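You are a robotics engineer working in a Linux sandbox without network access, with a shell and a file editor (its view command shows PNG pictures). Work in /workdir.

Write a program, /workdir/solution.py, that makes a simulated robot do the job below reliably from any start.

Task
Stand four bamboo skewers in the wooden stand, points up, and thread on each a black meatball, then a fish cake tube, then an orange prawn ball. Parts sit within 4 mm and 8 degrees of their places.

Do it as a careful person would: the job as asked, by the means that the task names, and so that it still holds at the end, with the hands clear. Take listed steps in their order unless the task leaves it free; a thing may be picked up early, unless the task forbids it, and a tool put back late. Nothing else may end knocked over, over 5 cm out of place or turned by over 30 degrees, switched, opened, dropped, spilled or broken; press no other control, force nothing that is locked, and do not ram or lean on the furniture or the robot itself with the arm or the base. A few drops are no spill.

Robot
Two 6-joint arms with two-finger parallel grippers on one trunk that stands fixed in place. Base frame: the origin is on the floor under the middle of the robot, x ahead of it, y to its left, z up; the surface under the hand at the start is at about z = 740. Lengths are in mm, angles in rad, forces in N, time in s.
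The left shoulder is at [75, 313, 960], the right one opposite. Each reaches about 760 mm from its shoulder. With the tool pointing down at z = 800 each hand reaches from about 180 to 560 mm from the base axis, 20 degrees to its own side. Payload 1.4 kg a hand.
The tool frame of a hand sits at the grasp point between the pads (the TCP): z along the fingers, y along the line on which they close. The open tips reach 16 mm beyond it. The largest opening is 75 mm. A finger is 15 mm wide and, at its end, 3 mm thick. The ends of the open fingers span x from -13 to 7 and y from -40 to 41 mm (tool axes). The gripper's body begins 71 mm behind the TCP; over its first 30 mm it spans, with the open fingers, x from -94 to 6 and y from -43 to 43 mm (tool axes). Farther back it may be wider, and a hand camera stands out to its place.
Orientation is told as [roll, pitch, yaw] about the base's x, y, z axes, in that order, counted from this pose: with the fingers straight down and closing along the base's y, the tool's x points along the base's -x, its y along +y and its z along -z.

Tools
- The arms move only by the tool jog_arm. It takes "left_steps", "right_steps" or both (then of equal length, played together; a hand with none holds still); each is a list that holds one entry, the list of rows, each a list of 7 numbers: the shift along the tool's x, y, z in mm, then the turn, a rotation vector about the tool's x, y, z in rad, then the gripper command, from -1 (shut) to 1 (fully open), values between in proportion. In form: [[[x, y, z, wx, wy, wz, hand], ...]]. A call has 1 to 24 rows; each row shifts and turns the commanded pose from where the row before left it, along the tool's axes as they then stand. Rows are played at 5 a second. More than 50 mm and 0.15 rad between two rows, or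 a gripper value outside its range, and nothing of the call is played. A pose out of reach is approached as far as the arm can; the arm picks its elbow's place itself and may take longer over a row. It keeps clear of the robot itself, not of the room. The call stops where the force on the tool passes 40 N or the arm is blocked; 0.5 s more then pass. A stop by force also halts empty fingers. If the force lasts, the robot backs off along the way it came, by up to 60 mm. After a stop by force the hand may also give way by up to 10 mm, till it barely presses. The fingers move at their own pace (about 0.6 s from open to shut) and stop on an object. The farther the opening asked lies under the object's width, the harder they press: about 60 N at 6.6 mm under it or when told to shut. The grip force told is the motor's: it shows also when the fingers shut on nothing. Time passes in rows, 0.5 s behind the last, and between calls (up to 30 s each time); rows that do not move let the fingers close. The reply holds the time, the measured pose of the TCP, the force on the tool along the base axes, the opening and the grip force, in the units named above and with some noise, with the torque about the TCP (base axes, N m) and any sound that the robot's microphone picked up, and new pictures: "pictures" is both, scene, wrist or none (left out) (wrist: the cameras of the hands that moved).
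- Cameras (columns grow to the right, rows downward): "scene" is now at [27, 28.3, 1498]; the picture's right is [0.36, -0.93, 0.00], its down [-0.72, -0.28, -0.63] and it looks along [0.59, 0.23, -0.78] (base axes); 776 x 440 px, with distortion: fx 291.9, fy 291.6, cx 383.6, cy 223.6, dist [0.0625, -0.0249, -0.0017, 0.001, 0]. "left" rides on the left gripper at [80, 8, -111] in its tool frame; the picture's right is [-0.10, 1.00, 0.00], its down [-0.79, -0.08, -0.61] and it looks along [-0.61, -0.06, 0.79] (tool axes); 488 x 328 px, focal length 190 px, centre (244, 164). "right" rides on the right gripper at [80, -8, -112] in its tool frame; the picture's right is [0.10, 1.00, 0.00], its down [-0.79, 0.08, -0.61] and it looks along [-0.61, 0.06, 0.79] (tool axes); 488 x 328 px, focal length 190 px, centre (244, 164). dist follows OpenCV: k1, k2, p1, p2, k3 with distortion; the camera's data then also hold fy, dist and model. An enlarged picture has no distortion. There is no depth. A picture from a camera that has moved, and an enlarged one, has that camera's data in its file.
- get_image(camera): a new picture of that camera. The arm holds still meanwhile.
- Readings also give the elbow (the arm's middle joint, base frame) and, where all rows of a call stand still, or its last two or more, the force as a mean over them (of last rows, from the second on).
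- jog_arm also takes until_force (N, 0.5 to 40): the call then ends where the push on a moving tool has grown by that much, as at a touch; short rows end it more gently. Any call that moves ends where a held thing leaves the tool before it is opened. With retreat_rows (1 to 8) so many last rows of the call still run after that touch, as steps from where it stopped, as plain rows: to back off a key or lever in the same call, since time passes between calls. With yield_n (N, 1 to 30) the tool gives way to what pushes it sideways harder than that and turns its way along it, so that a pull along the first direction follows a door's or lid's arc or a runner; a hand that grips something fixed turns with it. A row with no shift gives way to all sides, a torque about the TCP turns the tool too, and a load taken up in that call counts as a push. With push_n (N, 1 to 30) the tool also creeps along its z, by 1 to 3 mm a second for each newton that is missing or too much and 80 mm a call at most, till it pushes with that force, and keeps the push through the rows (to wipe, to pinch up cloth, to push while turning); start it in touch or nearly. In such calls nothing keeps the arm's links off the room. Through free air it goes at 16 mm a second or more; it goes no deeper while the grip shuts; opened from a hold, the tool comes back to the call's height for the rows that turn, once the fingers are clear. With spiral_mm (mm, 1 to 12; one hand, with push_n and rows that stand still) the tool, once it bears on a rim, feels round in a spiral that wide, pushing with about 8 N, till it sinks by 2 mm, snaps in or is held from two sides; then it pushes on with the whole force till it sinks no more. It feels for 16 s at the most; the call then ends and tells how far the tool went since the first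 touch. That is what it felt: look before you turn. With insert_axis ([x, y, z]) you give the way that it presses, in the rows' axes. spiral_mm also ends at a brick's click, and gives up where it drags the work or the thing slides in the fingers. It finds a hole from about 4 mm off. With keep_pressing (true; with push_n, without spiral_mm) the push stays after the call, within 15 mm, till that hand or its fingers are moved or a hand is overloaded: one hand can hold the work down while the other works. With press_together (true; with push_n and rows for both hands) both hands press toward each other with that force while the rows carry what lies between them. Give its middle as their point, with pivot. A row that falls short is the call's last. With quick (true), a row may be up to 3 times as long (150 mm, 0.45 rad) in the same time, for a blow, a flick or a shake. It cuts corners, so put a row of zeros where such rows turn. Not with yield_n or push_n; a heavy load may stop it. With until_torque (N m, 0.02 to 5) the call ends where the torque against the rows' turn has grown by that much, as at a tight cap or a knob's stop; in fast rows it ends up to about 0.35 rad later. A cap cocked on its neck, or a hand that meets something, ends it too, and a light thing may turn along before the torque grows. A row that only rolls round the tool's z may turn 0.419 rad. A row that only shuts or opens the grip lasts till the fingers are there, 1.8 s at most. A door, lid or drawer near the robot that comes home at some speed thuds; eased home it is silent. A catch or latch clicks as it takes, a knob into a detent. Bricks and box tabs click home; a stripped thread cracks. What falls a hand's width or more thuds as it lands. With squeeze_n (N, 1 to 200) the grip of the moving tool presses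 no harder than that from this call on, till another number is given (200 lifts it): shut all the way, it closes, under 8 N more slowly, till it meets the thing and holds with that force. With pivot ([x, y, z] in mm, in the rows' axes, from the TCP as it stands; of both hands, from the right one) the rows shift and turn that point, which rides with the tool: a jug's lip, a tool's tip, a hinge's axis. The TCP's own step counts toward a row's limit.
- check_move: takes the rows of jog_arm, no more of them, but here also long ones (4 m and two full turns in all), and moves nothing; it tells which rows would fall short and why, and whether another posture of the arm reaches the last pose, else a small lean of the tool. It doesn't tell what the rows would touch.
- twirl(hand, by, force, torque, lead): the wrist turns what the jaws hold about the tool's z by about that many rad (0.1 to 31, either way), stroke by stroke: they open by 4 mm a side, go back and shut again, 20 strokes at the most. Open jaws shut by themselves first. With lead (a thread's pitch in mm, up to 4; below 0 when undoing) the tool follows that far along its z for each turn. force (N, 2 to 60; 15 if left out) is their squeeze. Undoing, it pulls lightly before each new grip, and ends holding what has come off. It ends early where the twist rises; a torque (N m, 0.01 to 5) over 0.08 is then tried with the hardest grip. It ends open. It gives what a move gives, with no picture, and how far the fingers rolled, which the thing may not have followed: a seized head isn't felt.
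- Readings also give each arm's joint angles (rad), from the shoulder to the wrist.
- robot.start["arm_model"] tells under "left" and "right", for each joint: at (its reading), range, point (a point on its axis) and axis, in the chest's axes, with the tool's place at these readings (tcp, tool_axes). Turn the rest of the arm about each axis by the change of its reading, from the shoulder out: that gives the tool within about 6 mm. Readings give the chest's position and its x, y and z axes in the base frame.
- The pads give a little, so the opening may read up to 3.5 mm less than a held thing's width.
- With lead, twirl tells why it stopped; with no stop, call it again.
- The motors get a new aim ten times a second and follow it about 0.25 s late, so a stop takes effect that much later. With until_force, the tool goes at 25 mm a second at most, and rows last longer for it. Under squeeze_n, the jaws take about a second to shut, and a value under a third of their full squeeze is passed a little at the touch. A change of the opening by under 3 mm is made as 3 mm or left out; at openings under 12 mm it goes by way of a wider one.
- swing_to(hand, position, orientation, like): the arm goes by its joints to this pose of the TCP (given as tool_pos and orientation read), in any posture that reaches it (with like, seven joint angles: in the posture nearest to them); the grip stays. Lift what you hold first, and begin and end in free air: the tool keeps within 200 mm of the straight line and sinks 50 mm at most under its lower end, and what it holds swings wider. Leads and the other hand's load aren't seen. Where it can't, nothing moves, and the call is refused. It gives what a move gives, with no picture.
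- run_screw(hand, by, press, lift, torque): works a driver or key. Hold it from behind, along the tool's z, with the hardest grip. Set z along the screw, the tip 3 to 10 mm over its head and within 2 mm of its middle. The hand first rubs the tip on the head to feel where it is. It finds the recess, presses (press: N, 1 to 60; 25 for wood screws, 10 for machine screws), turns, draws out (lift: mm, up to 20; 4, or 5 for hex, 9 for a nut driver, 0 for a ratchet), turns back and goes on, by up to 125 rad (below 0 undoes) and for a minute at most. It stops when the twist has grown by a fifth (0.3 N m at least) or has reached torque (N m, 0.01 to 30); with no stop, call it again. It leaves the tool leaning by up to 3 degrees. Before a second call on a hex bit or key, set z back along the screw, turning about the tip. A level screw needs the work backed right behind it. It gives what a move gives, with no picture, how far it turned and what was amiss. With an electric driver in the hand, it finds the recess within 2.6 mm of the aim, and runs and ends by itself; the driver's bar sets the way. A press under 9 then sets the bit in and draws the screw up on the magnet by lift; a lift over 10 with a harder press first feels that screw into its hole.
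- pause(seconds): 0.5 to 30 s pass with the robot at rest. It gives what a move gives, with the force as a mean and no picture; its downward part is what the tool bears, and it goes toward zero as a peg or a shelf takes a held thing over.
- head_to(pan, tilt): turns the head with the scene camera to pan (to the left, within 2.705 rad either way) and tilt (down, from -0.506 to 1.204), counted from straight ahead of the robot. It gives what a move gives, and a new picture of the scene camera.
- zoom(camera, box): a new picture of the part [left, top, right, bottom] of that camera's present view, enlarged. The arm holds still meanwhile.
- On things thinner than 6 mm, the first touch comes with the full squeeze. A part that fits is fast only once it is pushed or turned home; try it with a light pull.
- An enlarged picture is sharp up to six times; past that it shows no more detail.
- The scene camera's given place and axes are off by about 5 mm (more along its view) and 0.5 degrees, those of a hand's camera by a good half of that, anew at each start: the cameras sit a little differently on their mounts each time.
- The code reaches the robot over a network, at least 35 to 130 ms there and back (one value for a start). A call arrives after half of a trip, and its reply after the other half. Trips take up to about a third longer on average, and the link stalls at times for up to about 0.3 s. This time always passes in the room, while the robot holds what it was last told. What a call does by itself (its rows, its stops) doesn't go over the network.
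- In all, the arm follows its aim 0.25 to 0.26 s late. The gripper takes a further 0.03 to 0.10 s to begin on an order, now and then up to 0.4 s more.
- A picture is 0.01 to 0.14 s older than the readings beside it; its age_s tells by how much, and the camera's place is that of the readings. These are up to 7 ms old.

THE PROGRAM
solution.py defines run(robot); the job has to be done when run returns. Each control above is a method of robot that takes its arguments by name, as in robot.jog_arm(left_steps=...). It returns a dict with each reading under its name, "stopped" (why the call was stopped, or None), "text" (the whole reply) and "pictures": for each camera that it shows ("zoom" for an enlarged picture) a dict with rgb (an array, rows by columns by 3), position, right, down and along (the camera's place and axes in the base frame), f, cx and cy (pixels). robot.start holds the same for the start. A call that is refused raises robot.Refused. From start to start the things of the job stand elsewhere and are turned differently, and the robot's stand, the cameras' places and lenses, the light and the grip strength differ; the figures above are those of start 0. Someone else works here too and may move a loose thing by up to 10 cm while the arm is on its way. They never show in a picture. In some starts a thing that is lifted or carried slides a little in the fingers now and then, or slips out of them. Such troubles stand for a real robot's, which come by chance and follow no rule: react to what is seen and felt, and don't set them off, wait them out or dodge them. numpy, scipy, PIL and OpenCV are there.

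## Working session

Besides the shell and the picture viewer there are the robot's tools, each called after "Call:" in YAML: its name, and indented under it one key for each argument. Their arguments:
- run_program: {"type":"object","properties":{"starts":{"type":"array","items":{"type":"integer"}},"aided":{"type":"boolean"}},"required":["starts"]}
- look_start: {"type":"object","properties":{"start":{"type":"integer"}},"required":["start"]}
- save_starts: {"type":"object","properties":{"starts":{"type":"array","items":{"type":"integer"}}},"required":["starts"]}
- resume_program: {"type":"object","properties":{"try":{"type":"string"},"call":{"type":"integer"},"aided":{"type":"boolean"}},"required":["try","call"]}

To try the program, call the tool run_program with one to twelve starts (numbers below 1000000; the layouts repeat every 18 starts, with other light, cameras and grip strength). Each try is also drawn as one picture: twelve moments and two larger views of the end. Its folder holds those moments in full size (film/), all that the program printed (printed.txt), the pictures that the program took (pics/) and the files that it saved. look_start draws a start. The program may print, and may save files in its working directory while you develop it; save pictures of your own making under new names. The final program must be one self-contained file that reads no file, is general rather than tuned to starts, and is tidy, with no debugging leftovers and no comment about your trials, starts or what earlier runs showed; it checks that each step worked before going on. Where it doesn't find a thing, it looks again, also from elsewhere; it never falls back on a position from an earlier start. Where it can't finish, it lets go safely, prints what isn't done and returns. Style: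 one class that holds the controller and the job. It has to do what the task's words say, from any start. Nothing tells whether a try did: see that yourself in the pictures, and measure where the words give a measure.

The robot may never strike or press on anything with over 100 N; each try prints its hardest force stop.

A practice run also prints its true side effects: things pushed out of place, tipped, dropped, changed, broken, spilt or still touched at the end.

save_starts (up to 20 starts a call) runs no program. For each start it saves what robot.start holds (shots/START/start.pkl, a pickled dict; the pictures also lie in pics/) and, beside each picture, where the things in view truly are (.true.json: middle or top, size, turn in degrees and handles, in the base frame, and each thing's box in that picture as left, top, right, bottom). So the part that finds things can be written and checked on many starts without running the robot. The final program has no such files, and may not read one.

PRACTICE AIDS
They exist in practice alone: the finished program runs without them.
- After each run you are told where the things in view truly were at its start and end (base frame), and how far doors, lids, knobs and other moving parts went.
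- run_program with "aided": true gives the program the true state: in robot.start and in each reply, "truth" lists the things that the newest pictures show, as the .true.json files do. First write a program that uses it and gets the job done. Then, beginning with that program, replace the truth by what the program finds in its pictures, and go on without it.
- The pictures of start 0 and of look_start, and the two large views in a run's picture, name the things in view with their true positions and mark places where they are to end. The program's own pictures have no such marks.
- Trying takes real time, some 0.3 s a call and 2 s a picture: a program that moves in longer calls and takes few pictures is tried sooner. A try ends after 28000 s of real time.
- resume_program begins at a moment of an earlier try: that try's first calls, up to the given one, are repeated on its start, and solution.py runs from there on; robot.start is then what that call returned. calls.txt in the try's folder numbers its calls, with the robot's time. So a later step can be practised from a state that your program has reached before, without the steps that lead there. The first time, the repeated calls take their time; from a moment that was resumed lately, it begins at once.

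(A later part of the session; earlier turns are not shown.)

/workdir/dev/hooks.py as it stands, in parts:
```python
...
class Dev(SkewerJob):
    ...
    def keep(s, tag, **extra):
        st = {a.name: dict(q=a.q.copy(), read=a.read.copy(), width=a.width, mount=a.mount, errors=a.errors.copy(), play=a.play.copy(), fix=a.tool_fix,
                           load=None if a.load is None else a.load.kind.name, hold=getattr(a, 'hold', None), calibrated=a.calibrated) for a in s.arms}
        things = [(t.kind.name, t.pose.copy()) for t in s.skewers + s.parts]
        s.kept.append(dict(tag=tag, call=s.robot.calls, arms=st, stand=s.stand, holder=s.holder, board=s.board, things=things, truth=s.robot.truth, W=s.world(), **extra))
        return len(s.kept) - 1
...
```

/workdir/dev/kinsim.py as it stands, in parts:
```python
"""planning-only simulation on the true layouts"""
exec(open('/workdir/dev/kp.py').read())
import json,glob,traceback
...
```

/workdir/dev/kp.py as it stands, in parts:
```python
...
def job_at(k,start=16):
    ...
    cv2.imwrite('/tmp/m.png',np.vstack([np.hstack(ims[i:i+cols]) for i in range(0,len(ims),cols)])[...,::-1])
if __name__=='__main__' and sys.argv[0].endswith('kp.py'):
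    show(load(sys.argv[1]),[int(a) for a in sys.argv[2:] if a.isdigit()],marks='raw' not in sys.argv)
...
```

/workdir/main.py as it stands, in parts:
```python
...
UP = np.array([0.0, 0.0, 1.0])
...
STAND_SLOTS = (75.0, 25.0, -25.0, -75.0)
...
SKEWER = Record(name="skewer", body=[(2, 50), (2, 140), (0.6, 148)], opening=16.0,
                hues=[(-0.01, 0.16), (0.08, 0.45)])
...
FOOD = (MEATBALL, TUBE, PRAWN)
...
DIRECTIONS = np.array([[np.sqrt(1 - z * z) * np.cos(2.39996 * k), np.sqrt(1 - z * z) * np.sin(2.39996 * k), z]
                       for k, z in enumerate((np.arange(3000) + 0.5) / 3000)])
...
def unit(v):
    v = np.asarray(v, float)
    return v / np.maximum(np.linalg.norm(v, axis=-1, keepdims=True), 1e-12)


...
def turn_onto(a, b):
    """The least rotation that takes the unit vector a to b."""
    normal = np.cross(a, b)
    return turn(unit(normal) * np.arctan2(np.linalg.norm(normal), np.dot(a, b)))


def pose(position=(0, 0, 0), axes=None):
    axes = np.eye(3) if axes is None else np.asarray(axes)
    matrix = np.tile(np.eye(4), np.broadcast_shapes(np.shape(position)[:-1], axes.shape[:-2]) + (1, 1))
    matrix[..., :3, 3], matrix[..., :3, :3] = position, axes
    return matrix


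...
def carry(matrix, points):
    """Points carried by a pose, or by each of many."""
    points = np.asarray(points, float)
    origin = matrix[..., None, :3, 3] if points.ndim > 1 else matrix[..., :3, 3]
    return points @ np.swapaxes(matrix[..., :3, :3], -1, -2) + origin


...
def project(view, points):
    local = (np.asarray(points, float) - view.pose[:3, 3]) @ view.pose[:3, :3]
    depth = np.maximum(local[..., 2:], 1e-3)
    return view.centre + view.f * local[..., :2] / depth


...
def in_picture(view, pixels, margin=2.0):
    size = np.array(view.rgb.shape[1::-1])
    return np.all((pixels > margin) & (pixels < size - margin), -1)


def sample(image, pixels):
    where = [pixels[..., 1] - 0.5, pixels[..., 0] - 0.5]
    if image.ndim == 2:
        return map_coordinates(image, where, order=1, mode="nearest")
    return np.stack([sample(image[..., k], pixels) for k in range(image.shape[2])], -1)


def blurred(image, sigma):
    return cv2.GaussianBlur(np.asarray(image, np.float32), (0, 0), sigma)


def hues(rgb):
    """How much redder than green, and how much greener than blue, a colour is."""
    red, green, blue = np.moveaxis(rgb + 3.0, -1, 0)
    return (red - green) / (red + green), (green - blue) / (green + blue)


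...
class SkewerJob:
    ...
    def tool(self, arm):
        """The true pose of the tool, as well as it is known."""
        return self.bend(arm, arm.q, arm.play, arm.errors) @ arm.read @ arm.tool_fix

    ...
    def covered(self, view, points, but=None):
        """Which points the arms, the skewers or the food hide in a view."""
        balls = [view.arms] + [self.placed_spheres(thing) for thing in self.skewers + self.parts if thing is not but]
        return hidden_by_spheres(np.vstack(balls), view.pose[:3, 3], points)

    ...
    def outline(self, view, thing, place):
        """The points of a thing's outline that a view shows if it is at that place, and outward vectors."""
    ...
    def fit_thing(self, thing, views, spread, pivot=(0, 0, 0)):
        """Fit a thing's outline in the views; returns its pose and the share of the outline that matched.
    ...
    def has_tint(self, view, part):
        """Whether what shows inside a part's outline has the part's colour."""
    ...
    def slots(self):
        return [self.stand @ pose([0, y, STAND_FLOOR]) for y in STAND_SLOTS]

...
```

```bash
cd /workdir && cat src/25_plan.py
```

```text
    # ------------------------------------------------------------------ finding a free way

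    @staticmethod
    def hand_spheres(arm, opening):
        """Spheres that fill the fingers, the palm, the motor and the camera, in the tool frame."""
        rows = []
        for z in np.arange(14.3, -62, -4.5):
            front, back, thick = (np.interp(-z, -FINGER[:, 0], FINGER[:, k]) for k in (1, 2, 3))
            xs = np.linspace(front + thick / 2, back - thick / 2, int((back - front) / max(4.5, thick / 2)) + 1)
            rows += [[x, side * (opening + thick) / 2, z, thick / 2] for x in xs for side in (-1, 1)]
            rows += [[front + 4, side * (opening / 2 + thick - 4), z, 4] for side in (-1, 1) if thick > 10]
        lens = carry(inverse(arm.tool_fix) @ arm.mount, [0, 0, -11])
        return np.vstack([rows, spheres(np.mgrid[-82:-4:6j, -32:32:5j, -78:-77].T, 16),
                          spheres(spaced(np.array([-45, 0, -90]), [-45, 0, -190], 20), 33),
                          spheres([-80, 0, -100], 18), spheres(spaced(np.array([-20, 0, -121]), lens, 7), 6),
                          spheres(lens, 16)])

    @staticmethod
    def thing_spheres(thing):
        """Spheres that fill a skewer or a piece of food, in its own frame."""
        if thing.kind is SKEWER:
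            heights = np.arange(2, TIP[2], 4.0)
            return spheres(np.outer(heights, UP), np.where(heights < PADDLE[1, 2], 5.0, 2.3))
        if thing.kind is TUBE:
            return spheres(np.outer([-5.0, 0.0, 5.0], UP), TUBE.radius + 1)
        return spheres(np.zeros(3), thing.kind.radius)

    def placed_spheres(self, thing):
        own = self.thing_spheres(thing)
        return spheres(carry(thing.pose, own[:, :3]), own[:, 3])

    def arm_spheres(self, arm, tools, q, opening, loaded=True):
        """Middles and radii of spheres that fill the hand, its load and the forearm at many poses."""
        hand = self.hand_spheres(arm, opening)
        if loaded and arm.load is not None:
            load = self.thing_spheres(arm.load)
            hand = np.vstack([hand, spheres(carry(arm.hold, load[:, :3]), load[:, 3])])
        joints = self.chain(arm, q)[1]
        links = [joints[:, a] + (joints[:, a + 1] - joints[:, a]) * share
                 for a, count in ((2, 10), (3, 3), (4, 2)) for share in np.arange(count) / count]
        middles = np.concatenate([carry(tools, hand[:, :3]), np.stack(links, 1)], 1)
        return middles, np.r_[hand[:, 3], np.full(len(links), 46.0)]

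    def obstacles(self, arm, things, planning):
        """Spheres for these things, the clutter and the other arm, which in a plan is where it will watch from."""
        other = self.other(arm)
        tool = other.watch if planning else self.tool(other)
        middles, radii = self.arm_spheres(other, tool[None], self.solve(other, tool[None])[0], other.width)
        around = spheres(middles[0, ::-3], radii[::-3] + ARMS_APART)
        return np.vstack([self.clutter, around, *map(self.placed_spheres, things)])

    def other(self, arm):
        return self.right if arm is self.left else self.left

    def things(self, *but):
        """What stands on the table, without these."""
        left_out = [id(thing) for thing in (*but, self.left.load, self.right.load)]
        return [thing for thing in self.skewers + self.parts if id(thing) not in left_out]

    def room(self, middles, radii, obstacles, floor=0.0):
        """The least distance of an arm's spheres to anything, at each pose. They may come close to the floor level."""
        gaps = np.minimum(middles[..., 2] - TABLE_Z + 7 * (floor >= TABLE_Z), box_distance(TRUNK, middles))
        if self.stand is not None:
            for box, place in ((STAND, self.stand), (HOLDER, self.holder), (BOARD, self.board), (CARD, self.board)):
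                gaps = np.minimum(gaps, box_distance(box, carry(inverse(place), middles)) + 7 * (floor >= box[1, 2]))
        gaps = (gaps - radii).min(1)
        for index, points in enumerate(middles):
            bounds = np.array([points.min(0), points.max(0)])
            near = obstacles[box_distance(bounds, obstacles[:, :3]) - obstacles[:, 3] < 80]
            gaps[index] = (cdist(points, near[:, :3]) - radii[:, None] - near[:, 3]).min(initial=gaps[index])
        return gaps

    def detour(self, arm, start, end, attempt):
        """Poses to pass on the way: in line, then ever higher and nearer to the shoulder, then by chance.

        Where the shorter turn would run the wrist into its limit, the middle pose is that of the joints' middle.
        """
        chance = attempt >= 12
        height = min(start[2, 3], end[2, 3]) + (self.random.uniform(40, 280) if chance else 25 * attempt)
        lifts, passes = [], []
        for end_pose in (start, end):
            out = (end_pose[:3, 3] - arm.points[0]) * [1, 1, 0]
            rise = max(height - end_pose[2, 3], 0)
            back = np.clip(np.linalg.norm(out) - 480, 0, 0.5 * rise) * unit(out)
            if chance:
                back = self.random.normal(0, 0.3 * rise + 5, 3) * [1, 1, 0] + self.random.uniform() * back
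            lifts.append(shifted(end_pose, chance * np.clip(self.random.uniform(-30, 70), 0, rise) * UP))
            passes.append(shifted(end_pose, rise * UP - back))
        halfway = nudged(passes[0], difference(passes[1], passes[0]) / 2)
        by_joints = self.chain(arm, self.solve(arm, passes)[0].mean(0))[0]
        if np.linalg.norm(difference(by_joints, halfway)[3:]) > 90 * DEG or (chance and attempt % 4 < 2):
            halfway = by_joints
        if chance and attempt % 2:
            halfway = shifted(halfway, self.random.normal(0, [70, 70, 25]))
        return [lifts[0], passes[0], halfway, passes[1], lifts[1]]

    def find_way(self, arm, target, keep):
        """Joint angles along a way to a true pose that keeps so many mm from all that is known, or None."""
        start, obstacles = self.tool(arm), self.obstacles(arm, self.things(), planning=False)
        for attempt in range(60):
            stops = [start, *self.detour(arm, start, target, attempt), target]
            for step in (28.0, 7.0):
                legs = [between(a, b, step) for a, b in zip(stops, stops[1:]) if np.abs(a - b).max() > 1e-6]
                path = np.concatenate([start[None]] + legs)
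                q, margin = self.joints_for(arm, path)
                in_reach = margin[-1] >= 0 and margin[1:].min() >= min(0.02, margin[0], margin[-1]) - 0.005
                bent = q[:, 2].min() >= min(BENT_ELBOW, q[0, 2], q[-1, 2]) - 0.02
                if not in_reach or not bent or np.abs(np.diff(q[:, [0, 4, 5]], axis=0)).max() > 0.02 * step:
                    break
                room = self.room(*self.arm_spheres(arm, path, q, arm.width), obstacles)
                near_ends = room[[0, -1]] - 1 + keep / 80 * cdist(path[:, :3, 3], path[[0, -1], :3, 3])
                if np.any(room < np.minimum(keep, near_ends.min(1))):
                    break
            else:
                rows = np.cumsum(1 / np.clip(room / 9, 1, 4)).astype(int)
                return q[np.r_[False, np.diff(rows[:-1]) > 0, True]]
        return None

    def travel(self, arm, target):
        """Move to a true pose by a free way, slowly where it is narrow. An idle arm that is in the way moves aside."""
        if self.is_at(arm, target, 2):
            return
        arm.aim, other = target, self.other(arm)
        for keep in CLEARANCES:
            way = self.find_way(arm, target, keep)
            if way is not None:
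                self.move(arm, way)
                return
            if arm is self.busy and not self.is_at(other, other.aside):
                self.travel(other, other.aside)
        raise RuntimeError(f"the {arm.name} arm finds no free way to {np.round(target[:3, 3])}")

    def rate(self, arm, visits, opening, things, floor=0.0):
        """How good each of many choices is in reach and room, or 0 where it can't be done.

        visits is a list of tool poses that a choice needs, each an array over the choices.
        """
        choices, visits = visits[0].shape[:-2], np.reshape(visits, (len(visits), -1, 4, 4))
        score = np.zeros(visits.shape[1])
        able = np.flatnonzero(np.all(np.linalg.norm(carry(visits, WRIST) - arm.points[1], axis=-1) < WRIST_REACH, 0))
        if len(able):
            q, margin = self.joints_for(arm, visits[:, able].reshape(-1, 4, 4))
            margin = margin.reshape(len(visits), -1).min(0)
            good = margin > 0.03
            q, able, margin = q.reshape(len(visits), -1, 6)[:, good], able[good], margin[good]
        if len(able):
            hand = self.arm_spheres(arm, visits[:, able].reshape(-1, 4, 4), q.reshape(-1, 6), opening, loaded=False)
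            room = self.room(*hand, self.obstacles(arm, things, planning=True), floor).reshape(len(visits), -1).min(0)
            out = visits[0, able, :3, 3] - arm.points[0]
            handy = np.minimum(550 / np.linalg.norm(out, axis=1), 1)
            handy *= np.minimum(1 + 45 * DEG + arm.side * bearing(out), 1)
            ease = np.minimum(2.5 * margin, 0.5) + 0.1 * (np.sin(q[0, :, 4]) + np.cos(q[0, :, 5]) - 1)
            score[able] = (np.minimum(room / 10, 1) + ease) * handy * (room > 2.5)
        for shunned in arm.shunned:
            score[pose_gap(visits, shunned).min(0) < 35] *= 0.6
        return score.reshape(choices)
```

```bash
cd /workdir && mkdir -p ds && cat > dev/mkds.py <<'E'
import sys,pickle,glob,os,numpy as np
for f in sorted(glob.glob('/workdir/runs/0[3-9]*/keep.pkl')):
    run=f.split('/')[-2]
    if os.path.exists('/workdir/ds/%s.pkl'%run): continue
    try: K=pickle.load(open(f,'rb'))
    except Exception as e: print(run,e); continue
    out={}
    for k in K:
        if k['tag']!='fit' or k['kind']!='skewer' or k['held'] or not k['views']: continue
        if abs(k['spread'][0,0]-0.6)>1e-6 or np.linalg.norm(k['before'][:2,3]-k['stand'][:2,3])>90: continue
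        scene=[v['pose'][2,3]>1400 for v in k['views']]
        load=[a['load'] for a in k['arms'].values() if a['load']]
        k['type']='scene' if scene==[True] else 'inspect' if len(scene)==3 else 'hand' if len(scene)==1 else 'sight' if load else 'seat'
        out[k['call']]=k
    pickle.dump(list(out.values()),open('/workdir/ds/%s.pkl'%run,'wb'))
    print(run,{t:sum(k['type']==t for k in out.values()) for t in ('scene','hand','sight','seat','inspect')},bool(K[-1]['truth']),flush=True)
E
python3 dev/mkds.py; du -sh ds; python3 - <<'E'
import pickle
K=pickle.load(open('/workdir/ds/054_start121.pkl','rb'))
print(K[-3]['truth'][:3]); print(K[-3]['views'][0].keys())
E
```

```text
030_start37 {'scene': 0, 'hand': 0, 'sight': 25, 'seat': 16, 'inspect': 1} True
030_start38 {'scene': 0, 'hand': 0, 'sight': 24, 'seat': 16, 'inspect': 1} True
030_start39 {'scene': 0, 'hand': 0, 'sight': 25, 'seat': 16, 'inspect': 1} True
030_start41 {'scene': 0, 'hand': 0, 'sight': 25, 'seat': 16, 'inspect': 1} True
030_start43 {'scene': 1, 'hand': 0, 'sight': 24, 'seat': 16, 'inspect': 1} True
030_start44 {'scene': 2, 'hand': 0, 'sight': 24, 'seat': 16, 'inspect': 1} True
031_start46 {'scene': 0, 'hand': 0, 'sight': 24, 'seat': 16, 'inspect': 1} True
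031_start47 {'scene': 4, 'hand': 0, 'sight': 25, 'seat': 16, 'inspect': 1} True
031_start48 {'scene': 4, 'hand': 0, 'sight': 30, 'seat': 16, 'inspect': 1} True
031_start49 {'scene': 1, 'hand': 0, 'sight': 25, 'seat': 16, 'inspect': 1} True
031_start50 {'scene': 1, 'hand': 0, 'sight': 25, 'seat': 16, 'inspect': 1} True
031_start51 {'scene': 0, 'hand': 0, 'sight': 25, 'seat': 16, 'inspect': 1} True
032_start52 {'scene': 0, 'hand': 0, 'sight': 24, 'seat': 16, 'inspect': 1} True
032_start53 {'scene': 1, 'hand': 0, 'sight': 24, 'seat': 16, 'inspect': 1} True
032_start54 {'scene': 0, 'hand': 0, 'sight': 24, 'seat': 16, 'inspect': 1} True
032_start55 {'scene': 0, 'hand': 0, 'sight': 24, 'seat': 16, 'inspect': 1} True
032_start56 {'scene': 0, 'hand': 0, 'sight': 24, 'seat': 16, 'inspect': 1} True
032_start57 {'scene': 1, 'hand': 0, 'sight': 24, 'seat': 16, 'inspect': 1} True
033_start58 {'scene': 3, 'hand': 0, 'sight': 12, 'seat': 10, 'inspect': 0} True
033_start59 {'scene': 1, 'hand': 0, 'sight': 8, 'seat': 8, 'inspect': 0} True
033_start60 {'scene': 8, 'hand': 0, 'sight': 27, 'seat': 16, 'inspect': 1} True
034_start61 {'scene': 5, 'hand': 0, 'sight': 20, 'seat': 14, 'inspect': 0} True
035_start62 {'scene': 14, 'hand': 0, 'sight': 14, 'seat': 11, 'inspect': 0} True
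035_start63 {'scene': 5, 'hand': 3, 'sight': 24, 'seat': 16, 'inspect': 1} True
035_start64 {'scene': 0, 'hand': 0, 'sight': 0, 'seat': 0, 'inspect': 0} True
035_start65 {'scene': 0, 'hand': 0, 'sight': 0, 'seat': 1, 'inspect': 0} True
035_start66 {'scene': 13, 'hand': 0, 'sight': 0, 'seat': 3, 'inspect': 0} True
036_start62 {'scene': 2, 'hand': 0, 'sight': 12, 'seat': 5, 'inspect': 1} True
037_start64 {'scene': 0, 'hand': 0, 'sight': 4, 'seat': 6, 'inspect': 0} True
037_start67 {'scene': 3, 'hand': 0, 'sight': 24, 'seat': 16, 'inspect': 1} True
037_start68 {'scene': 13, 'hand': 0, 'sight': 22, 'seat': 15, 'inspect': 0} True
037_start69 {'scene': 13, 'hand': 0, 'sight': 6, 'seat': 7, 'inspect': 0} True
038_start70 {'scene': 0, 'hand': 0, 'sight': 24, 'seat': 16, 'inspect': 1} True
038_start71 {'scene': 2, 'hand': 0, 'sight': 24, 'seat': 17, 'inspect': 2} True
038_start72 {'scene': 0, 'hand': 0, 'sight': 24, 'seat': 17, 'inspect': 2} True
038_start73 {'scene': 0, 'hand': 0, 'sight': 24, 'seat': 16, 'inspect': 1} True
038_start74 {'scene': 0, 'hand': 0, 'sight': 24, 'seat': 16, 'inspect': 1} True
038_start75 {'scene': 1, 'hand': 0, 'sight': 24, 'seat': 16, 'inspect': 1} True
039_start76 {'scene': 0, 'hand': 0, 'sight': 24, 'seat': 16, 'inspect': 1} True
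039_start77 {'scene': 1, 'hand': 0, 'sight': 25, 'seat': 16, 'inspect': 1} True
039_start78 {'scene': 0, 'hand': 0, 'sight': 24, 'seat': 16, 'inspect': 1} True
039_start79 {'scene': 1, 'hand': 0, 'sight': 24, 'seat': 16, 'inspect': 1} True
039_start80 {'scene': 1, 'hand': 0, 'sight': 24, 'seat': 16, 'inspect': 1} True
039_start81 {'scene': 0, 'hand': 0, 'sight': 24, 'seat': 16, 'inspect': 1} True
040_start82 {'scene': 0, 'hand': 0, 'sight': 24, 'seat': 16, 'inspect': 1} True
040_start83 {'scene': 0, 'hand': 0, 'sight': 24, 'seat': 16, 'inspect': 1} True
040_start84 {'scene': 0, 'hand': 0, 'sight': 25, 'seat': 16, 'inspect': 1} True
040_start85 {'scene': 1, 'hand': 0, 'sight': 24, 'seat': 16, 'inspect': 1} True
040_start86 {'scene': 1, 'hand': 0, 'sight': 24, 'seat': 16, 'inspect': 1} True
040_start87 {'scene': 1, 'hand': 0, 'sight': 24, 'seat': 16, 'inspect': 1} True
041_start88 {'scene': 0, 'hand': 0, 'sight': 24, 'seat': 16, 'inspect': 1} True
041_start89 {'scene': 0, 'hand': 0, 'sight': 24, 'seat': 17, 'inspect': 2} True
041_start90 {'scene': 1, 'hand': 0, 'sight': 25, 'seat': 16, 'inspect': 1} True
041_start91 {'scene': 1, 'hand': 0, 'sight': 24, 'seat': 17, 'inspect': 2} True
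041_start92 {'scene': 0, 'hand': 0, 'sight': 24, 'seat': 17, 'inspect': 2} True
041_start93 {'scene': 1, 'hand': 0, 'sight': 24, 'seat': 16, 'inspect': 1} True
048_start100 {'scene': 0, 'hand': 0, 'sight': 0, 'seat': 0, 'inspect': 0} True
048_start101 {'scene': 0, 'hand': 0, 'sight': 24, 'seat': 16, 'inspect': 1} True
048_start102 {'scene': 0, 'hand': 0, 'sight': 24, 'seat': 16, 'inspect': 1} True
048_start103 {'scene': 1, 'hand': 0, 'sight': 25, 'seat': 16, 'inspect': 1} True
048_start104 {'scene': 0, 'hand': 0, 'sight': 24, 'seat': 16, 'inspect': 1} True
048_start94 {'scene': 1, 'hand': 0, 'sight': 24, 'seat': 16, 'inspect': 1} True
050_start100 {'scene': 0, 'hand': 0, 'sight': 0, 'seat': 0, 'inspect': 0} True
051_start100 {'scene': 1, 'hand': 0, 'sight': 24, 'seat': 16, 'inspect': 1} True
051_start105 {'scene': 0, 'hand': 0, 'sight': 24, 'seat': 16, 'inspect': 1} True
051_start106 {'scene': 0, 'hand': 0, 'sight': 24, 'seat': 17, 'inspect': 2} True
051_start107 {'scene': 0, 'hand': 0, 'sight': 24, 'seat': 16, 'inspect': 1} True
051_start108 {'scene': 0, 'hand': 0, 'sight': 24, 'seat': 16, 'inspect': 1} True
051_start109 {'scene': 0, 'hand': 0, 'sight': 24, 'seat': 16, 'inspect': 1} True
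052_start110 {'scene': 0, 'hand': 0, 'sight': 24, 'seat': 17, 'inspect': 2} True
052_start111 {'scene': 1, 'hand': 0, 'sight': 24, 'seat': 16, 'inspect': 1} True
052_start112 {'scene': 1, 'hand': 0, 'sight': 24, 'seat': 17, 'inspect': 2} True
052_start113 {'scene': 0, 'hand': 0, 'sight': 24, 'seat': 16, 'inspect': 1} True
052_start114 {'scene': 0, 'hand': 0, 'sight': 24, 'seat': 16, 'inspect': 1} True
052_start115 {'scene': 0, 'hand': 0, 'sight': 24, 'seat': 16, 'inspect': 1} True
054_start121 {'scene': 1, 'hand': 0, 'sight': 24, 'seat': 16, 'inspect': 1} True
1.4G	ds
[{'name': 'bamboo skewer', 'centre': [477.0, 35.0, 836.0], 'size': [11.0, 4.0, 148.0], 'yaw': -92.0, 'tilt': 0, 'foot_top_z': [762.0, 910.0]}, {'name': 'pierced meatball', 'centre': [478.0, 135.0, 824.0], 'size': [27.0, 26.0, 25.0], 'yaw': -178.0, 'tilt': 0, 'foot_top_z': [812.0, 836.0]}, {'name': 'fish cake tube', 'centre': [478.0, 136.0, 849.0], 'size': [22.0, 21.0, 26.0], 'yaw': 106.0, 'tilt': 0, 'foot_top_z': [836.0, 862.0]}]
dict_keys(['pose', 'f', 'centre', 'white', 'read', 'arms', 'packed'])
```

```bash
cd /workdir && cat > dev/seated.py <<'E'
exec(open('/workdir/dev/kp.py').read().split("if __name__")[0])
import os
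def truth_state(k):
    y0=min((-40,60,110),key=lambda y:abs(y-k['stand'][1,3])); out=[]
    for y in STAND_SLOTS:
        near=lambda n,z:any(n in t['name'] and 'centre' in t and np.linalg.norm(np.subtract(t['centre'],[477,y0+y,z]))<6 for t in k['truth'])
        n=max([i+1 for i,(nm,z) in enumerate((('meatball',824),('tube',849.5),('prawn',875))) if near(nm,z)],default=0)
        out.append(n if near('bamboo',836) or n else -1)
    return out
def events(runs,types):
    for run in runs:
        for i,k in enumerate(pickle.load(open('/workdir/ds/%s.pkl'%run,'rb'))):
            if k['type'] in types: yield run,i,k
ALL=sorted(f[:-4] for f in os.listdir('/workdir/ds'))
def tint_of(j,view,part):
    centre = part.pose[:3, 3]
    inside = centre + 8 * (DIRECTIONS[::20] * [1, 1, 0]) @ turn_onto(UP, unit(view.pose[:3, 3] - centre)).T
    inside = inside[~j.covered(view, inside, part) & in_picture(view, project(view, inside))]
    if len(inside)<15: return [np.nan]*3
    colours = sample(blurred(view.rgb / view.white, 1.5), project(view, inside))
    return [*np.median(hues(colours), 1), np.median(colours) / np.percentile(view.rgb, 80)]
if __name__=='__main__' and sys.argv[0].endswith('seated.py'):
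    rows=[];last=None
    for run,i,k in events(ALL,('scene','hand')):
        st=truth_state(k)
        if (run,st)==last: continue
        last=(run,st)
        j,_,views=job_at(k); j.skewers=[];j.parts=[]
        for slot,n in enumerate(st):
            if n<0: continue
            sk=Record(kind=SKEWER,pose=j.slots()[slot],slot=slot)
            for f,kind in list(enumerate(FOOD))[::-1]:
                part=Record(kind=kind,skewer=sk,views=[],sure=True,pose=sk.pose@pose(kind.seat*UP))
                part.pose,share=j.fit_thing(part,views,np.diag([1.5,1.5,1.2,0,0,0]))
                rows.append((run,i,k['type'],slot,n,f,share,j.has_tint(views[0],part),*tint_of(j,views[0],part)))
                if f<n: j.parts.append(part)
            j.skewers.append(sk)
    pickle.dump(rows,open('/tmp/rows.pkl','wb'))
    for f in range(3):
        for n in range(4):
            r=[x for x in rows if x[4]==n and x[5]==f]
            if r: s=np.array([x[6] for x in r]); print(FOOD[f].name,'n',n,'PRESENT' if f<n else 'absent','count',len(r),'share',np.percentile(s,[0,5,50,95,100]),'tint ok',sum(x[7] for x in r),'pass',sum(x[7] and x[6]>0.4 for x in r))
E
time python3 dev/seated.py
```

```text
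meatball n 0 absent count 48 share [0. 0. 0. 0. 0.] tint ok 0 pass 0
meatball n 1 PRESENT count 77 share [0.67 0.89 0.95 0.96 0.96] tint ok 76 pass 76
meatball n 2 PRESENT count 41 share [0.92 0.94 0.95 1.   1.  ] tint ok 41 pass 41
meatball n 3 PRESENT count 14 share [0.89 0.91 0.97 0.98 1.  ] tint ok 14 pass 14
fish cake tube n 0 absent count 48 share [0.12 0.17 0.23 0.34 0.37] tint ok 39 pass 0
fish cake tube n 1 absent count 77 share [0.14 0.16 0.23 0.34 0.37] tint ok 65 pass 0
fish cake tube n 2 PRESENT count 41 share [0.77 0.83 0.9  0.94 0.95] tint ok 41 pass 41
fish cake tube n 3 PRESENT count 14 share [0.9  0.9  0.95 0.97 0.97] tint ok 14 pass 14
prawn ball n 0 absent count 48 share [0.   0.   0.   0.05 0.07] tint ok 0 pass 0
prawn ball n 1 absent count 77 share [0.   0.   0.   0.07 0.11] tint ok 0 pass 0
prawn ball n 2 absent count 41 share [0.   0.   0.07 0.09 0.15] tint ok 0 pass 0
prawn ball n 3 PRESENT count 14 share [0.96 0.96 0.98 0.99 1.  ] tint ok 14 pass 14
real	0m26.645s
user	0m49.748s
sys	0m1.901s
```

```bash
cd /workdir && cat > dev/seated2.py <<'E'
import os; os.environ['OMP_NUM_THREADS']='1'; os.environ['OPENBLAS_NUM_THREADS']='1'
exec(open('/workdir/dev/seated.py').read().split("if __name__")[0])
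cv2.setNumThreads(1)
half=int(sys.argv[1]); rows=[]
runs=[r for r in ALL if int(r[:3])>=39][half::2]
for run,i,k in events(runs,('seat','inspect','sight')):
    j,thing,views=job_at(k)
    for a in j.arms:
        if k['arms'][a.name]['load']:
            a.load=min((p for p in j.parts if p.kind.name==k['arms'][a.name]['load']),key=lambda p:np.linalg.norm(p.pose[:3,3]-j.tool(a)[:3,3]))
    if not any(k['index']): continue
    if k['type']=='sight' and i%3: continue
    thing.pose=k['place']
    on=[p for p in j.parts if np.linalg.norm((p.pose[:3,3]-thing.pose[:3,3])[:2])<9 and p is not j.left.load and p is not j.right.load]
    n=len(on)
    for f in (range(3) if k['type']=='inspect' else [f for f in (n-1,n) if 0<=f<3]):
        kind=FOOD[f]
        part=next((p for p in on if p.kind is kind),None) or Record(kind=kind,skewer=thing)
        res=[]
        for vs in [views]+[[v] for v in views]:
            part.pose=thing.pose@pose(kind.seat*UP)
            cnt=sum(len(j.outline(v,part,part.pose)[0]) for v in vs)
            part.pose,share=j.fit_thing(part,vs,np.diag([1.5,1.5,1.2,0,0,0]))
            res.append((share,any(j.has_tint(v,part) for v in vs),cnt,np.linalg.norm(part.pose[:3,3]-carry(thing.pose,kind.seat*UP)),np.linalg.norm(vs[0].pose[:3,3]-part.pose[:3,3])))
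        rows.append((run,i,k['type'],n,f,res))
pickle.dump(rows,open('/tmp/rows%d.pkl'%half,'wb'))
E
(python3 dev/seated2.py 0 & python3 dev/seated2.py 1; wait) 2>&1 | tail; cat > dev/seated3.py <<'E'
import pickle,numpy as np
np.set_printoptions(precision=2,suppress=True,linewidth=200)
R=sum([pickle.load(open('/tmp/rows%d.pkl'%h,'rb')) for h in (0,1)],[])
for t in ('seat','sight','inspect'):
  for f in range(3):
    for pres in (True,False):
        r=[x for x in R if x[2]==t and x[4]==f and (f<x[3])==pres]
        if not r: continue
        for v in range(len(r[0][5])):
            a=np.array([x[5][v] for x in r],float)
            print(t,['meat','tube','prawn'][f],'PRESENT' if pres else 'absent ',['all','own','other','scene'][v],len(r),'share',np.percentile(a[:,0],[0,1,5,50,95,99,100]),'tint %.2f'%a[:,1].mean(),'pass.4 %.3f'%np.mean((a[:,0]>.4)&(a[:,1]>0)),'pass.6 %.3f'%np.mean((a[:,0]>.6)&(a[:,1]>0)),'pts',np.percentile(a[:,2],[0,5,50]))
E
python3 dev/seated3.py
```

```text
    exec(open('/workdir/dev/kp.py').read().split("
                                                 ^
SyntaxError: unterminated string literal (detected at line 1)
  File "/workdir/dev/seated2.py", line 2, in <module>
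    exec(open('/workdir/dev/seated.py').read().split("if __name__")[0])
    ~~~~^^^^^^^^^^^^^^^^^^^^^^^^^^^^^^^^^^^^^^^^^^^^^^^^^^^^^^^^^^^^^^^
  File "<string>", line 1
    exec(open('/workdir/dev/kp.py').read().split("
                                                 ^
SyntaxError: unterminated string literal (detected at line 1)Traceback (most recent call last):
  File "/workdir/dev/seated3.py", line 3, in <module>
    R=sum([pickle.load(open('/tmp/rows%d.pkl'%h,'rb')) for h in (0,1)],[])
                       ~~~~^^^^^^^^^^^^^^^^^^^^^^^^^^
FileNotFoundError: [Errno 2] No such file or directory: '/tmp/rows0.pkl'
```

```bash
cd /workdir && sed -i "1s/.*/exec(open('\/workdir\/dev\/kp.py').read())/" dev/seated.py && sed -i "2s/.*/exec(open('\/workdir\/dev\/seated.py').read())/" dev/seated2.py && (time (python3 dev/seated2.py 0 & python3 dev/seated2.py 1; wait)) 2>&1 | tail; python3 dev/seated3.py
```

```text
real	1m20.639s
user	2m20.677s
sys	0m1.931s
seat meat PRESENT all 144 share [0.49 0.6  0.66 0.81 0.89 0.94 0.94] tint 1.00 pass.4 1.000 pass.6 0.986 pts [ 91. 104. 104.]
seat meat PRESENT own 144 share [0.68 0.84 0.92 1.   1.   1.   1.  ] tint 1.00 pass.4 1.000 pass.6 1.000 pts [39. 52. 52.]
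seat meat PRESENT other 144 share [0.58 0.58 0.62 0.72 0.86 0.9  0.92] tint 1.00 pass.4 1.000 pass.6 0.965 pts [52. 52. 52.]
seat meat absent  all 144 share [0.04 0.04 0.05 0.11 0.2  0.25 0.29] tint 0.00 pass.4 0.000 pass.6 0.000 pts [ 84.    91.15 103.  ]
seat meat absent  own 144 share [0.04 0.06 0.08 0.17 0.35 0.4  0.42] tint 0.00 pass.4 0.000 pass.6 0.000 pts [31. 39. 50.]
seat meat absent  other 144 share [0.   0.   0.   0.04 0.13 0.15 0.23] tint 0.00 pass.4 0.000 pass.6 0.000 pts [52. 52. 53.]
seat tube PRESENT all 144 share [0.68 0.72 0.77 0.93 0.99 1.   1.  ] tint 1.00 pass.4 1.000 pass.6 1.000 pts [117. 135. 138.]
seat tube PRESENT own 144 share [0.81 0.88 0.9  0.99 1.   1.   1.  ] tint 1.00 pass.4 1.000 pass.6 1.000 pts [58. 76. 78.]
seat tube PRESENT other 144 share [0.8  0.82 0.85 0.97 1.   1.   1.  ] tint 1.00 pass.4 1.000 pass.6 1.000 pts [57. 59. 60.]
seat tube absent  all 144 share [0.07 0.09 0.11 0.18 0.3  0.35 0.4 ] tint 0.03 pass.4 0.000 pass.6 0.000 pts [118. 135. 138.]
seat tube absent  own 144 share [0.04 0.04 0.06 0.16 0.34 0.49 0.54] tint 0.01 pass.4 0.000 pass.6 0.000 pts [59. 76. 78.]
seat tube absent  other 144 share [0.05 0.06 0.07 0.19 0.39 0.48 0.54] tint 0.01 pass.4 0.007 pass.6 0.000 pts [59. 59. 60.]
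seat prawn PRESENT all 150 share [0.55 0.62 0.68 0.94 0.99 1.   1.  ] tint 1.00 pass.4 1.000 pass.6 0.987 pts [ 88.  94. 103.]
seat prawn PRESENT own 150 share [0.94 0.96 0.98 1.   1.   1.   1.  ] tint 1.00 pass.4 1.000 pass.6 1.000 pts [45.   51.45 52.  ]
seat prawn PRESENT other 150 share [0.72 0.76 0.82 0.92 1.   1.   1.  ] tint 1.00 pass.4 1.000 pass.6 1.000 pts [36. 42. 51.]
seat prawn absent  all 144 share [0.   0.01 0.03 0.07 0.11 0.14 0.16] tint 0.00 pass.4 0.000 pass.6 0.000 pts [ 98.    99.15 104.  ]
seat prawn absent  own 144 share [0.   0.   0.   0.08 0.19 0.27 0.31] tint 0.00 pass.4 0.000 pass.6 0.000 pts [49. 52. 52.]
seat prawn absent  other 144 share [0.   0.01 0.04 0.06 0.1  0.13 0.15] tint 0.00 pass.4 0.000 pass.6 0.000 pts [45. 47. 52.]
sight meat PRESENT all 39 share [0.   0.   0.   0.   0.   0.55 0.89] tint 0.00 pass.4 0.000 pass.6 0.000 pts [0. 0. 0.]
sight meat PRESENT own 39 share [0.   0.   0.   0.   0.   0.55 0.89] tint 0.00 pass.4 0.000 pass.6 0.000 pts [0. 0. 0.]
sight meat PRESENT other 39 share [0. 0. 0. 0. 0. 0. 0.] tint 0.00 pass.4 0.000 pass.6 0.000 pts [0. 0. 0.]
sight meat absent  all 20 share [0. 0. 0. 0. 0. 0. 0.] tint 0.00 pass.4 0.000 pass.6 0.000 pts [0. 0. 0.]
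sight meat absent  own 20 share [0. 0. 0. 0. 0. 0. 0.] tint 0.00 pass.4 0.000 pass.6 0.000 pts [0. 0. 0.]
sight meat absent  other 20 share [0. 0. 0. 0. 0. 0. 0.] tint 0.00 pass.4 0.000 pass.6 0.000 pts [0. 0. 0.]
sight tube PRESENT all 61 share [0.75 0.76 0.78 0.97 1.   1.   1.  ] tint 1.00 pass.4 1.000 pass.6 1.000 pts [53. 63. 81.]
sight tube PRESENT own 61 share [0.83 0.84 0.86 1.   1.   1.   1.  ] tint 0.97 pass.4 0.967 pass.6 0.967 pts [28. 44. 47.]
sight tube PRESENT other 61 share [0.84 0.86 0.93 1.   1.   1.   1.  ] tint 0.90 pass.4 0.902 pass.6 0.902 pts [16. 17. 33.]
sight tube absent  all 39 share [0.   0.   0.   0.09 0.34 0.44 0.49] tint 0.00 pass.4 0.000 pass.6 0.000 pts [26.  29.9 70. ]
sight tube absent  own 39 share [0.   0.   0.   0.07 0.55 0.63 0.67] tint 0.00 pass.4 0.000 pass.6 0.000 pts [10.  11.9 41. ]
sight tube absent  other 39 share [0.   0.   0.   0.06 0.26 0.36 0.4 ] tint 0.00 pass.4 0.000 pass.6 0.000 pts [15.  15.9 25. ]
sight prawn absent  all 61 share [0.   0.   0.03 0.06 0.08 0.12 0.14] tint 0.00 pass.4 0.000 pass.6 0.000 pts [ 94.  99. 104.]
sight prawn absent  own 61 share [0.   0.   0.04 0.09 0.12 0.18 0.25] tint 0.00 pass.4 0.000 pass.6 0.000 pts [45. 52. 52.]
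sight prawn absent  other 61 share [0.   0.   0.02 0.06 0.06 0.08 0.09] tint 0.00 pass.4 0.000 pass.6 0.000 pts [47. 48. 52.]
inspect meat PRESENT all 42 share [0.7  0.73 0.77 0.83 0.9  0.9  0.91] tint 1.00 pass.4 1.000 pass.6 1.000 pts [116.   118.05 122.  ]
inspect meat PRESENT own 42 share [0.78 0.78 0.81 0.86 0.88 0.9  0.91] tint 1.00 pass.4 1.000 pass.6 1.000 pts [35.   38.05 41.  ]
inspect meat PRESENT other 42 share [0.57 0.58 0.61 0.88 0.98 1.   1.  ] tint 1.00 pass.4 1.000 pass.6 0.952 pts [41. 42. 42.]
inspect meat PRESENT scene 42 share [0.92 0.92 0.92 0.95 1.   1.   1.  ] tint 1.00 pass.4 1.000 pass.6 1.000 pts [37. 37. 38.]
inspect tube PRESENT all 42 share [0.9  0.9  0.91 0.93 0.97 0.98 0.99] tint 1.00 pass.4 1.000 pass.6 1.000 pts [130.  138.  139.5]
inspect tube PRESENT own 42 share [0.88 0.88 0.89 0.94 0.98 0.98 0.98] tint 0.98 pass.4 0.976 pass.6 0.976 pts [40.   49.05 51.  ]
inspect tube PRESENT other 42 share [0.96 0.97 0.98 1.   1.   1.   1.  ] tint 1.00 pass.4 1.000 pass.6 1.000 pts [49. 50. 50.]
inspect tube PRESENT scene 42 share [0.73 0.74 0.82 0.89 0.95 0.97 0.97] tint 1.00 pass.4 1.000 pass.6 1.000 pts [38. 38. 39.]
inspect prawn PRESENT all 42 share [0.85 0.86 0.87 0.92 0.97 0.98 0.99] tint 1.00 pass.4 1.000 pass.6 1.000 pts [146.   146.05 152.  ]
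inspect prawn PRESENT own 42 share [0.77 0.78 0.82 0.91 0.98 0.99 1.  ] tint 1.00 pass.4 1.000 pass.6 1.000 pts [41.   42.05 48.  ]
inspect prawn PRESENT other 42 share [0.87 0.87 0.89 0.98 1.   1.   1.  ] tint 1.00 pass.4 1.000 pass.6 1.000 pts [52. 52. 52.]
inspect prawn PRESENT scene 42 share [0.98 0.99 1.   1.   1.   1.   1.  ] tint 1.00 pass.4 1.000 pass.6 1.000 pts [52. 52. 52.]
```

```bash
cd /workdir && ls runs/053_start121/pics | grep png | sort -n | awk -F_ '$1>372 && $1<392' | tr '\n' ' '; sed -n 1,120p runs/054_start121/log.txt | cut -c1-200 | grep -v "drive\|travel" | head -70; python3 - <<'E'
import cv2,numpy as np,glob,os
fs=sorted([f for f in glob.glob('/workdir/runs/053_start121/pics/*.png') if 376<int(os.path.basename(f).split('_')[0])<389],key=lambda f:int(os.path.basename(f).split('_')[0]))
ims=[cv2.resize(cv2.imread(f),(488,328)) for f in fs[-4:]]+[cv2.resize(cv2.imread('/workdir/runs/053_start121/pics/%03d_zoom.png'%n),(488,328)) for n in (8,389)]
print(fs[-4:])
cv2.imwrite('/tmp/m.png',np.vstack([np.hstack(ims[k:k+3]) for k in (0,3)]))
E
```

```text
373_zoom.png 374_zoom.png 380_left.png 381_zoom.png 382_zoom.png 384_left.png 385_zoom.png 389_zoom.png 390_zoom.png 391_zoom.png    0.0 c0    recover
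   0.0 c0    survey
   5.4 c2     find_fixtures
   5.4 c8     fit#0 fish cake tube share 0.34 moved [-1.32 -1.47 -0.77] [0. 0. 0.] 
   5.4 c8     fit#1 skewer share 0.31 moved [-0.01 -0.18  0.14] [-0.42  0.74 -0.02] 
   5.4 c8     fit#2 fish cake tube share 0.37 moved [-1.77  0.66 -0.74] [0. 0. 0.] 
   5.4 c8     fit#3 fish cake tube share 0.32 moved [-1.51 -0.95 -0.69] [0. 0. 0.] 
   5.4 c9     fit#4 skewer share 0.98 moved [-0.2  -0.24 -0.17] [-0.01  0.2  -0.03] 
   5.4 c9     fit#5 skewer share 0.99 moved [-0.25 -0.18 -0.22] [ 0.05  0.35 -0.02] est-true [-0.3 -0.  -0.2] tilt 0.4/0.0
   5.4 c9     fit#6 skewer share 0.93 moved [-0.09 -0.23 -0.05] [0.02 0.1  0.02] est-true [-0.5 -0.1 -0.1] tilt 0.1/0.0
   5.4 c9     fit#7 skewer share 0.96 moved [-0.17 -0.16 -0.12] [0.08 0.39 0.04] est-true [-0.2 -0.1 -0.1] tilt 0.4/0.0
   5.4 c10    found prawn ball[346.   48.8 752.5] [0. 0. 1.] est-true [-0.1  0.   0.5] tilt 0.0/0.0
   5.4 c11    found prawn ball[ 521.6 -123.7  762.2] [0. 0. 1.] est-true [-0.   0.   0.2] tilt 0.0/0.0
   5.4 c11    found prawn ball[483.3 -52.4 762.2] [0. 0. 1.] est-true [-0.  -0.   0.2] tilt 0.0/0.0
   5.4 c12    found fish cake tube[617.7 222.6 762.7] [0. 0. 1.] est-true [ 0.1  0.1 -0.3] tilt 0.0/0.0
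   5.4 c12    found prawn ball[371.6 -18.5 752.5] [0. 0. 1.] est-true [ 0.1 -0.1  0.5] tilt 0.0/0.0
   5.4 c13    found fish cake tube[548.5 404.7 762.7] [0. 0. 1.] est-true [ 0.4  0.6 -0.3] tilt 0.0/0.0
   5.4 c14    found meatball[408.4 398.  762.2] [0. 0. 1.] est-true [0.3 0.8 0.2] tilt 0.0/0.0
   5.4 c14    found fish cake tube[651.8 442.8 762.7] [0. 0. 1.] est-true [ 0.3  0.6 -0.3] tilt 0.0/0.0
   5.4 c14    found fish cake tube[687.4 188.  762.7] [0. 0. 1.] est-true [ 0.1  0.1 -0.3] tilt 0.0/0.0
   5.4 c14    found meatball[371.5 145.6 752.5] [0. 0. 1.] est-true [-0.4 -0.   0.5] tilt 0.0/0.0
   5.4 c14    found meatball[363.7 248.7 752.5] [0. 0. 1.] est-true [-0.1  0.1  0.5] tilt 0.0/0.0
   5.4 c14    found meatball[394.6 345.8 762.2] [0. 0. 1.] est-true [-0.   0.4  0.2] tilt 0.0/0.0
   5.4 c14   STEP
   5.4 c14   calibrate left
  14.8 c15    opening left 75.0 () -> 75.0 0.0 
  19.1 c17    look#8 left True [ 0.29  4.19 -5.69] [2.37 3.59 0.03]
  22.7 c20    look#9 left True [ 3.62 -0.31 -4.35] [-0.14  0.02 -0.59]
  26.1 c23    look#10 left True [-0.22 -1.51  0.24] [ 0.02  0.19 -0.16]
  29.8 c26    look#11 left True [-0.38 -0.69 -0.2 ] [-0.15  0.02 -0.18]
  32.9 c29    look#12 left True [ 0.42 -0.55 -0.31] [ 0.01  0.1  -0.03]
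  36.2 c32    look#13 left True [ 0.39  0.27 -0.31] [ 0.09 -0.08  0.08]
  36.2 c33    RAISE the left hand couldn't be located in its pictures
  36.2 c33   recover
  36.2 c33   survey
  40.2 c34    find_fixtures
  40.2 c39    fit#14 fish cake tube share 0.30 moved [-1.89  0.72 -0.72] [0. 0. 0.] est-true [-144.5  -91.1   85.8] tilt 0.0/0.0
  40.2 c39    fit#15 fish cake tube share 0.34 moved [-1.76  0.48 -0.75] [0. 0. 0.] est-true [-144.9 -141.4   85.8] tilt 0.0/0.0
  40.2 c39    fit#16 fish cake tube share 0.31 moved [-1.64 -1.4  -0.77] [0. 0. 0.] est-true [-145.2 -193.2   85.7] tilt 0.0/0.0
  40.2 c40    fit#17 skewer share 0.98 moved [-0.15 -0.14 -0.07] [ 0.07  0.4  -0.02] est-true [-0.4 -0.  -0.1] tilt 0.4/0.0
  40.2 c40    fit#18 skewer share 0.98 moved [-0.15 -0.17 -0.06] [ 0.05  0.41 -0.02] est-true [-0.4 -0.  -0.1] tilt 0.4/0.0
  40.2 c40    fit#19 skewer share 0.91 moved [-0.05 -0.17  0.03] [0.07 0.22 0.01] est-true [-0.5 -0.   0. ] tilt 0.2/0.0
  40.2 c40    fit#20 skewer share 0.96 moved [-0.11 -0.12 -0.02] [0.09 0.4  0.03] est-true [-0.3 -0.  -0. ] tilt 0.4/0.0
  40.2 c41    found prawn ball[346.   48.8 752.5] [0. 0. 1.] est-true [-0.1 -0.   0.5] tilt 0.0/0.0
  40.2 c42    found prawn ball[ 521.6 -123.7  762.2] [0. 0. 1.] est-true [-0.   0.   0.2] tilt 0.0/0.0
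  40.2 c42    found prawn ball[483.2 -52.4 762.2] [0. 0. 1.] est-true [-0.  -0.   0.2] tilt 0.0/0.0
  40.2 c43    found fish cake tube[617.6 222.7 762.7] [0. 0. 1.] est-true [ 0.1  0.2 -0.3] tilt 0.0/0.0
  40.2 c44    found fish cake tube[548.5 404.6 762.7] [0. 0. 1.] est-true [ 0.4  0.5 -0.3] tilt 0.0/0.0
  40.2 c44    found prawn ball[371.6 -18.5 752.5] [0. 0. 1.] est-true [ 0.1 -0.1  0.5] tilt 0.0/0.0
  40.2 c44    found fish cake tube[651.7 442.9 762.7] [0. 0. 1.] est-true [ 0.3  0.6 -0.3] tilt 0.0/0.0
  40.2 c45    found meatball[408.4 398.2 762.2] [0. 0. 1.] est-true [0.4 0.9 0.2] tilt 0.0/0.0
  40.2 c45    found fish cake tube[687.5 188.1 762.7] [0. 0. 1.] est-true [ 0.2  0.2 -0.3] tilt 0.0/0.0
  40.2 c45    found meatball[371.5 145.5 752.5] [0. 0. 1.] est-true [-0.4 -0.1  0.5] tilt 0.0/0.0
  40.2 c45    found meatball[363.7 248.9 752.5] [0. 0. 1.] est-true [-0.1  0.2  0.5] tilt 0.0/0.0
  40.2 c45    found meatball[394.6 346.  762.2] [0. 0. 1.] est-true [-0.   0.6  0.2] tilt 0.0/0.0
  40.2 c45   STEP
  40.2 c45   calibrate left
  48.4 c46    opening left 75.0 () -> 75.0 0.0 
  52.8 c48    look#21 left True [ 0.08 -0.28  0.08] [-0.1   0.1   0.05]
  55.7 c51    look#22 left True [-0.37  0.    0.46] [-0.01 -0.   -0.05]
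  58.8 c54    look#23 left True [ 0.16 -0.27  0.21] [-0.03  0.02 -0.09]
  62.3 c57    look#24 left True [ 0.3  -0.01  0.29] [-0.02  0.02 -0.15]
  65.2 c60    look#25 left True [ 0.31 -0.17 -0.33] [ 0.02  0.08 -0.01]
  68.5 c63    look#26 left True [ 0.13 -0.04 -0.08] [-0.01 -0.02  0.05]
  68.5 c64   STEP
  68.5 c64   calibrate right
  73.3 c66    opening right 75.0 () -> 75.0 0.0 
  78.9 c68    look#27 right True [ 8.94 -8.32 -3.2 ] [-4.33 -1.15  1.51]
  82.3 c71    look#28 right True [ 0.78 -0.31 -0.85] [-0.17 -0.01 -0.12]
  85.7 c74    look#29 right True [ 0.58  2.51 -1.01] [-0.25  0.03  0.11]
['/workdir/runs/053_start121/pics/381_zoom.png', '/workdir/runs/053_start121/pics/382_zoom.png', '/workdir/runs/053_start121/pics/384_left.png', '/workdir/runs/053_start121/pics/385_zoom.png']
```

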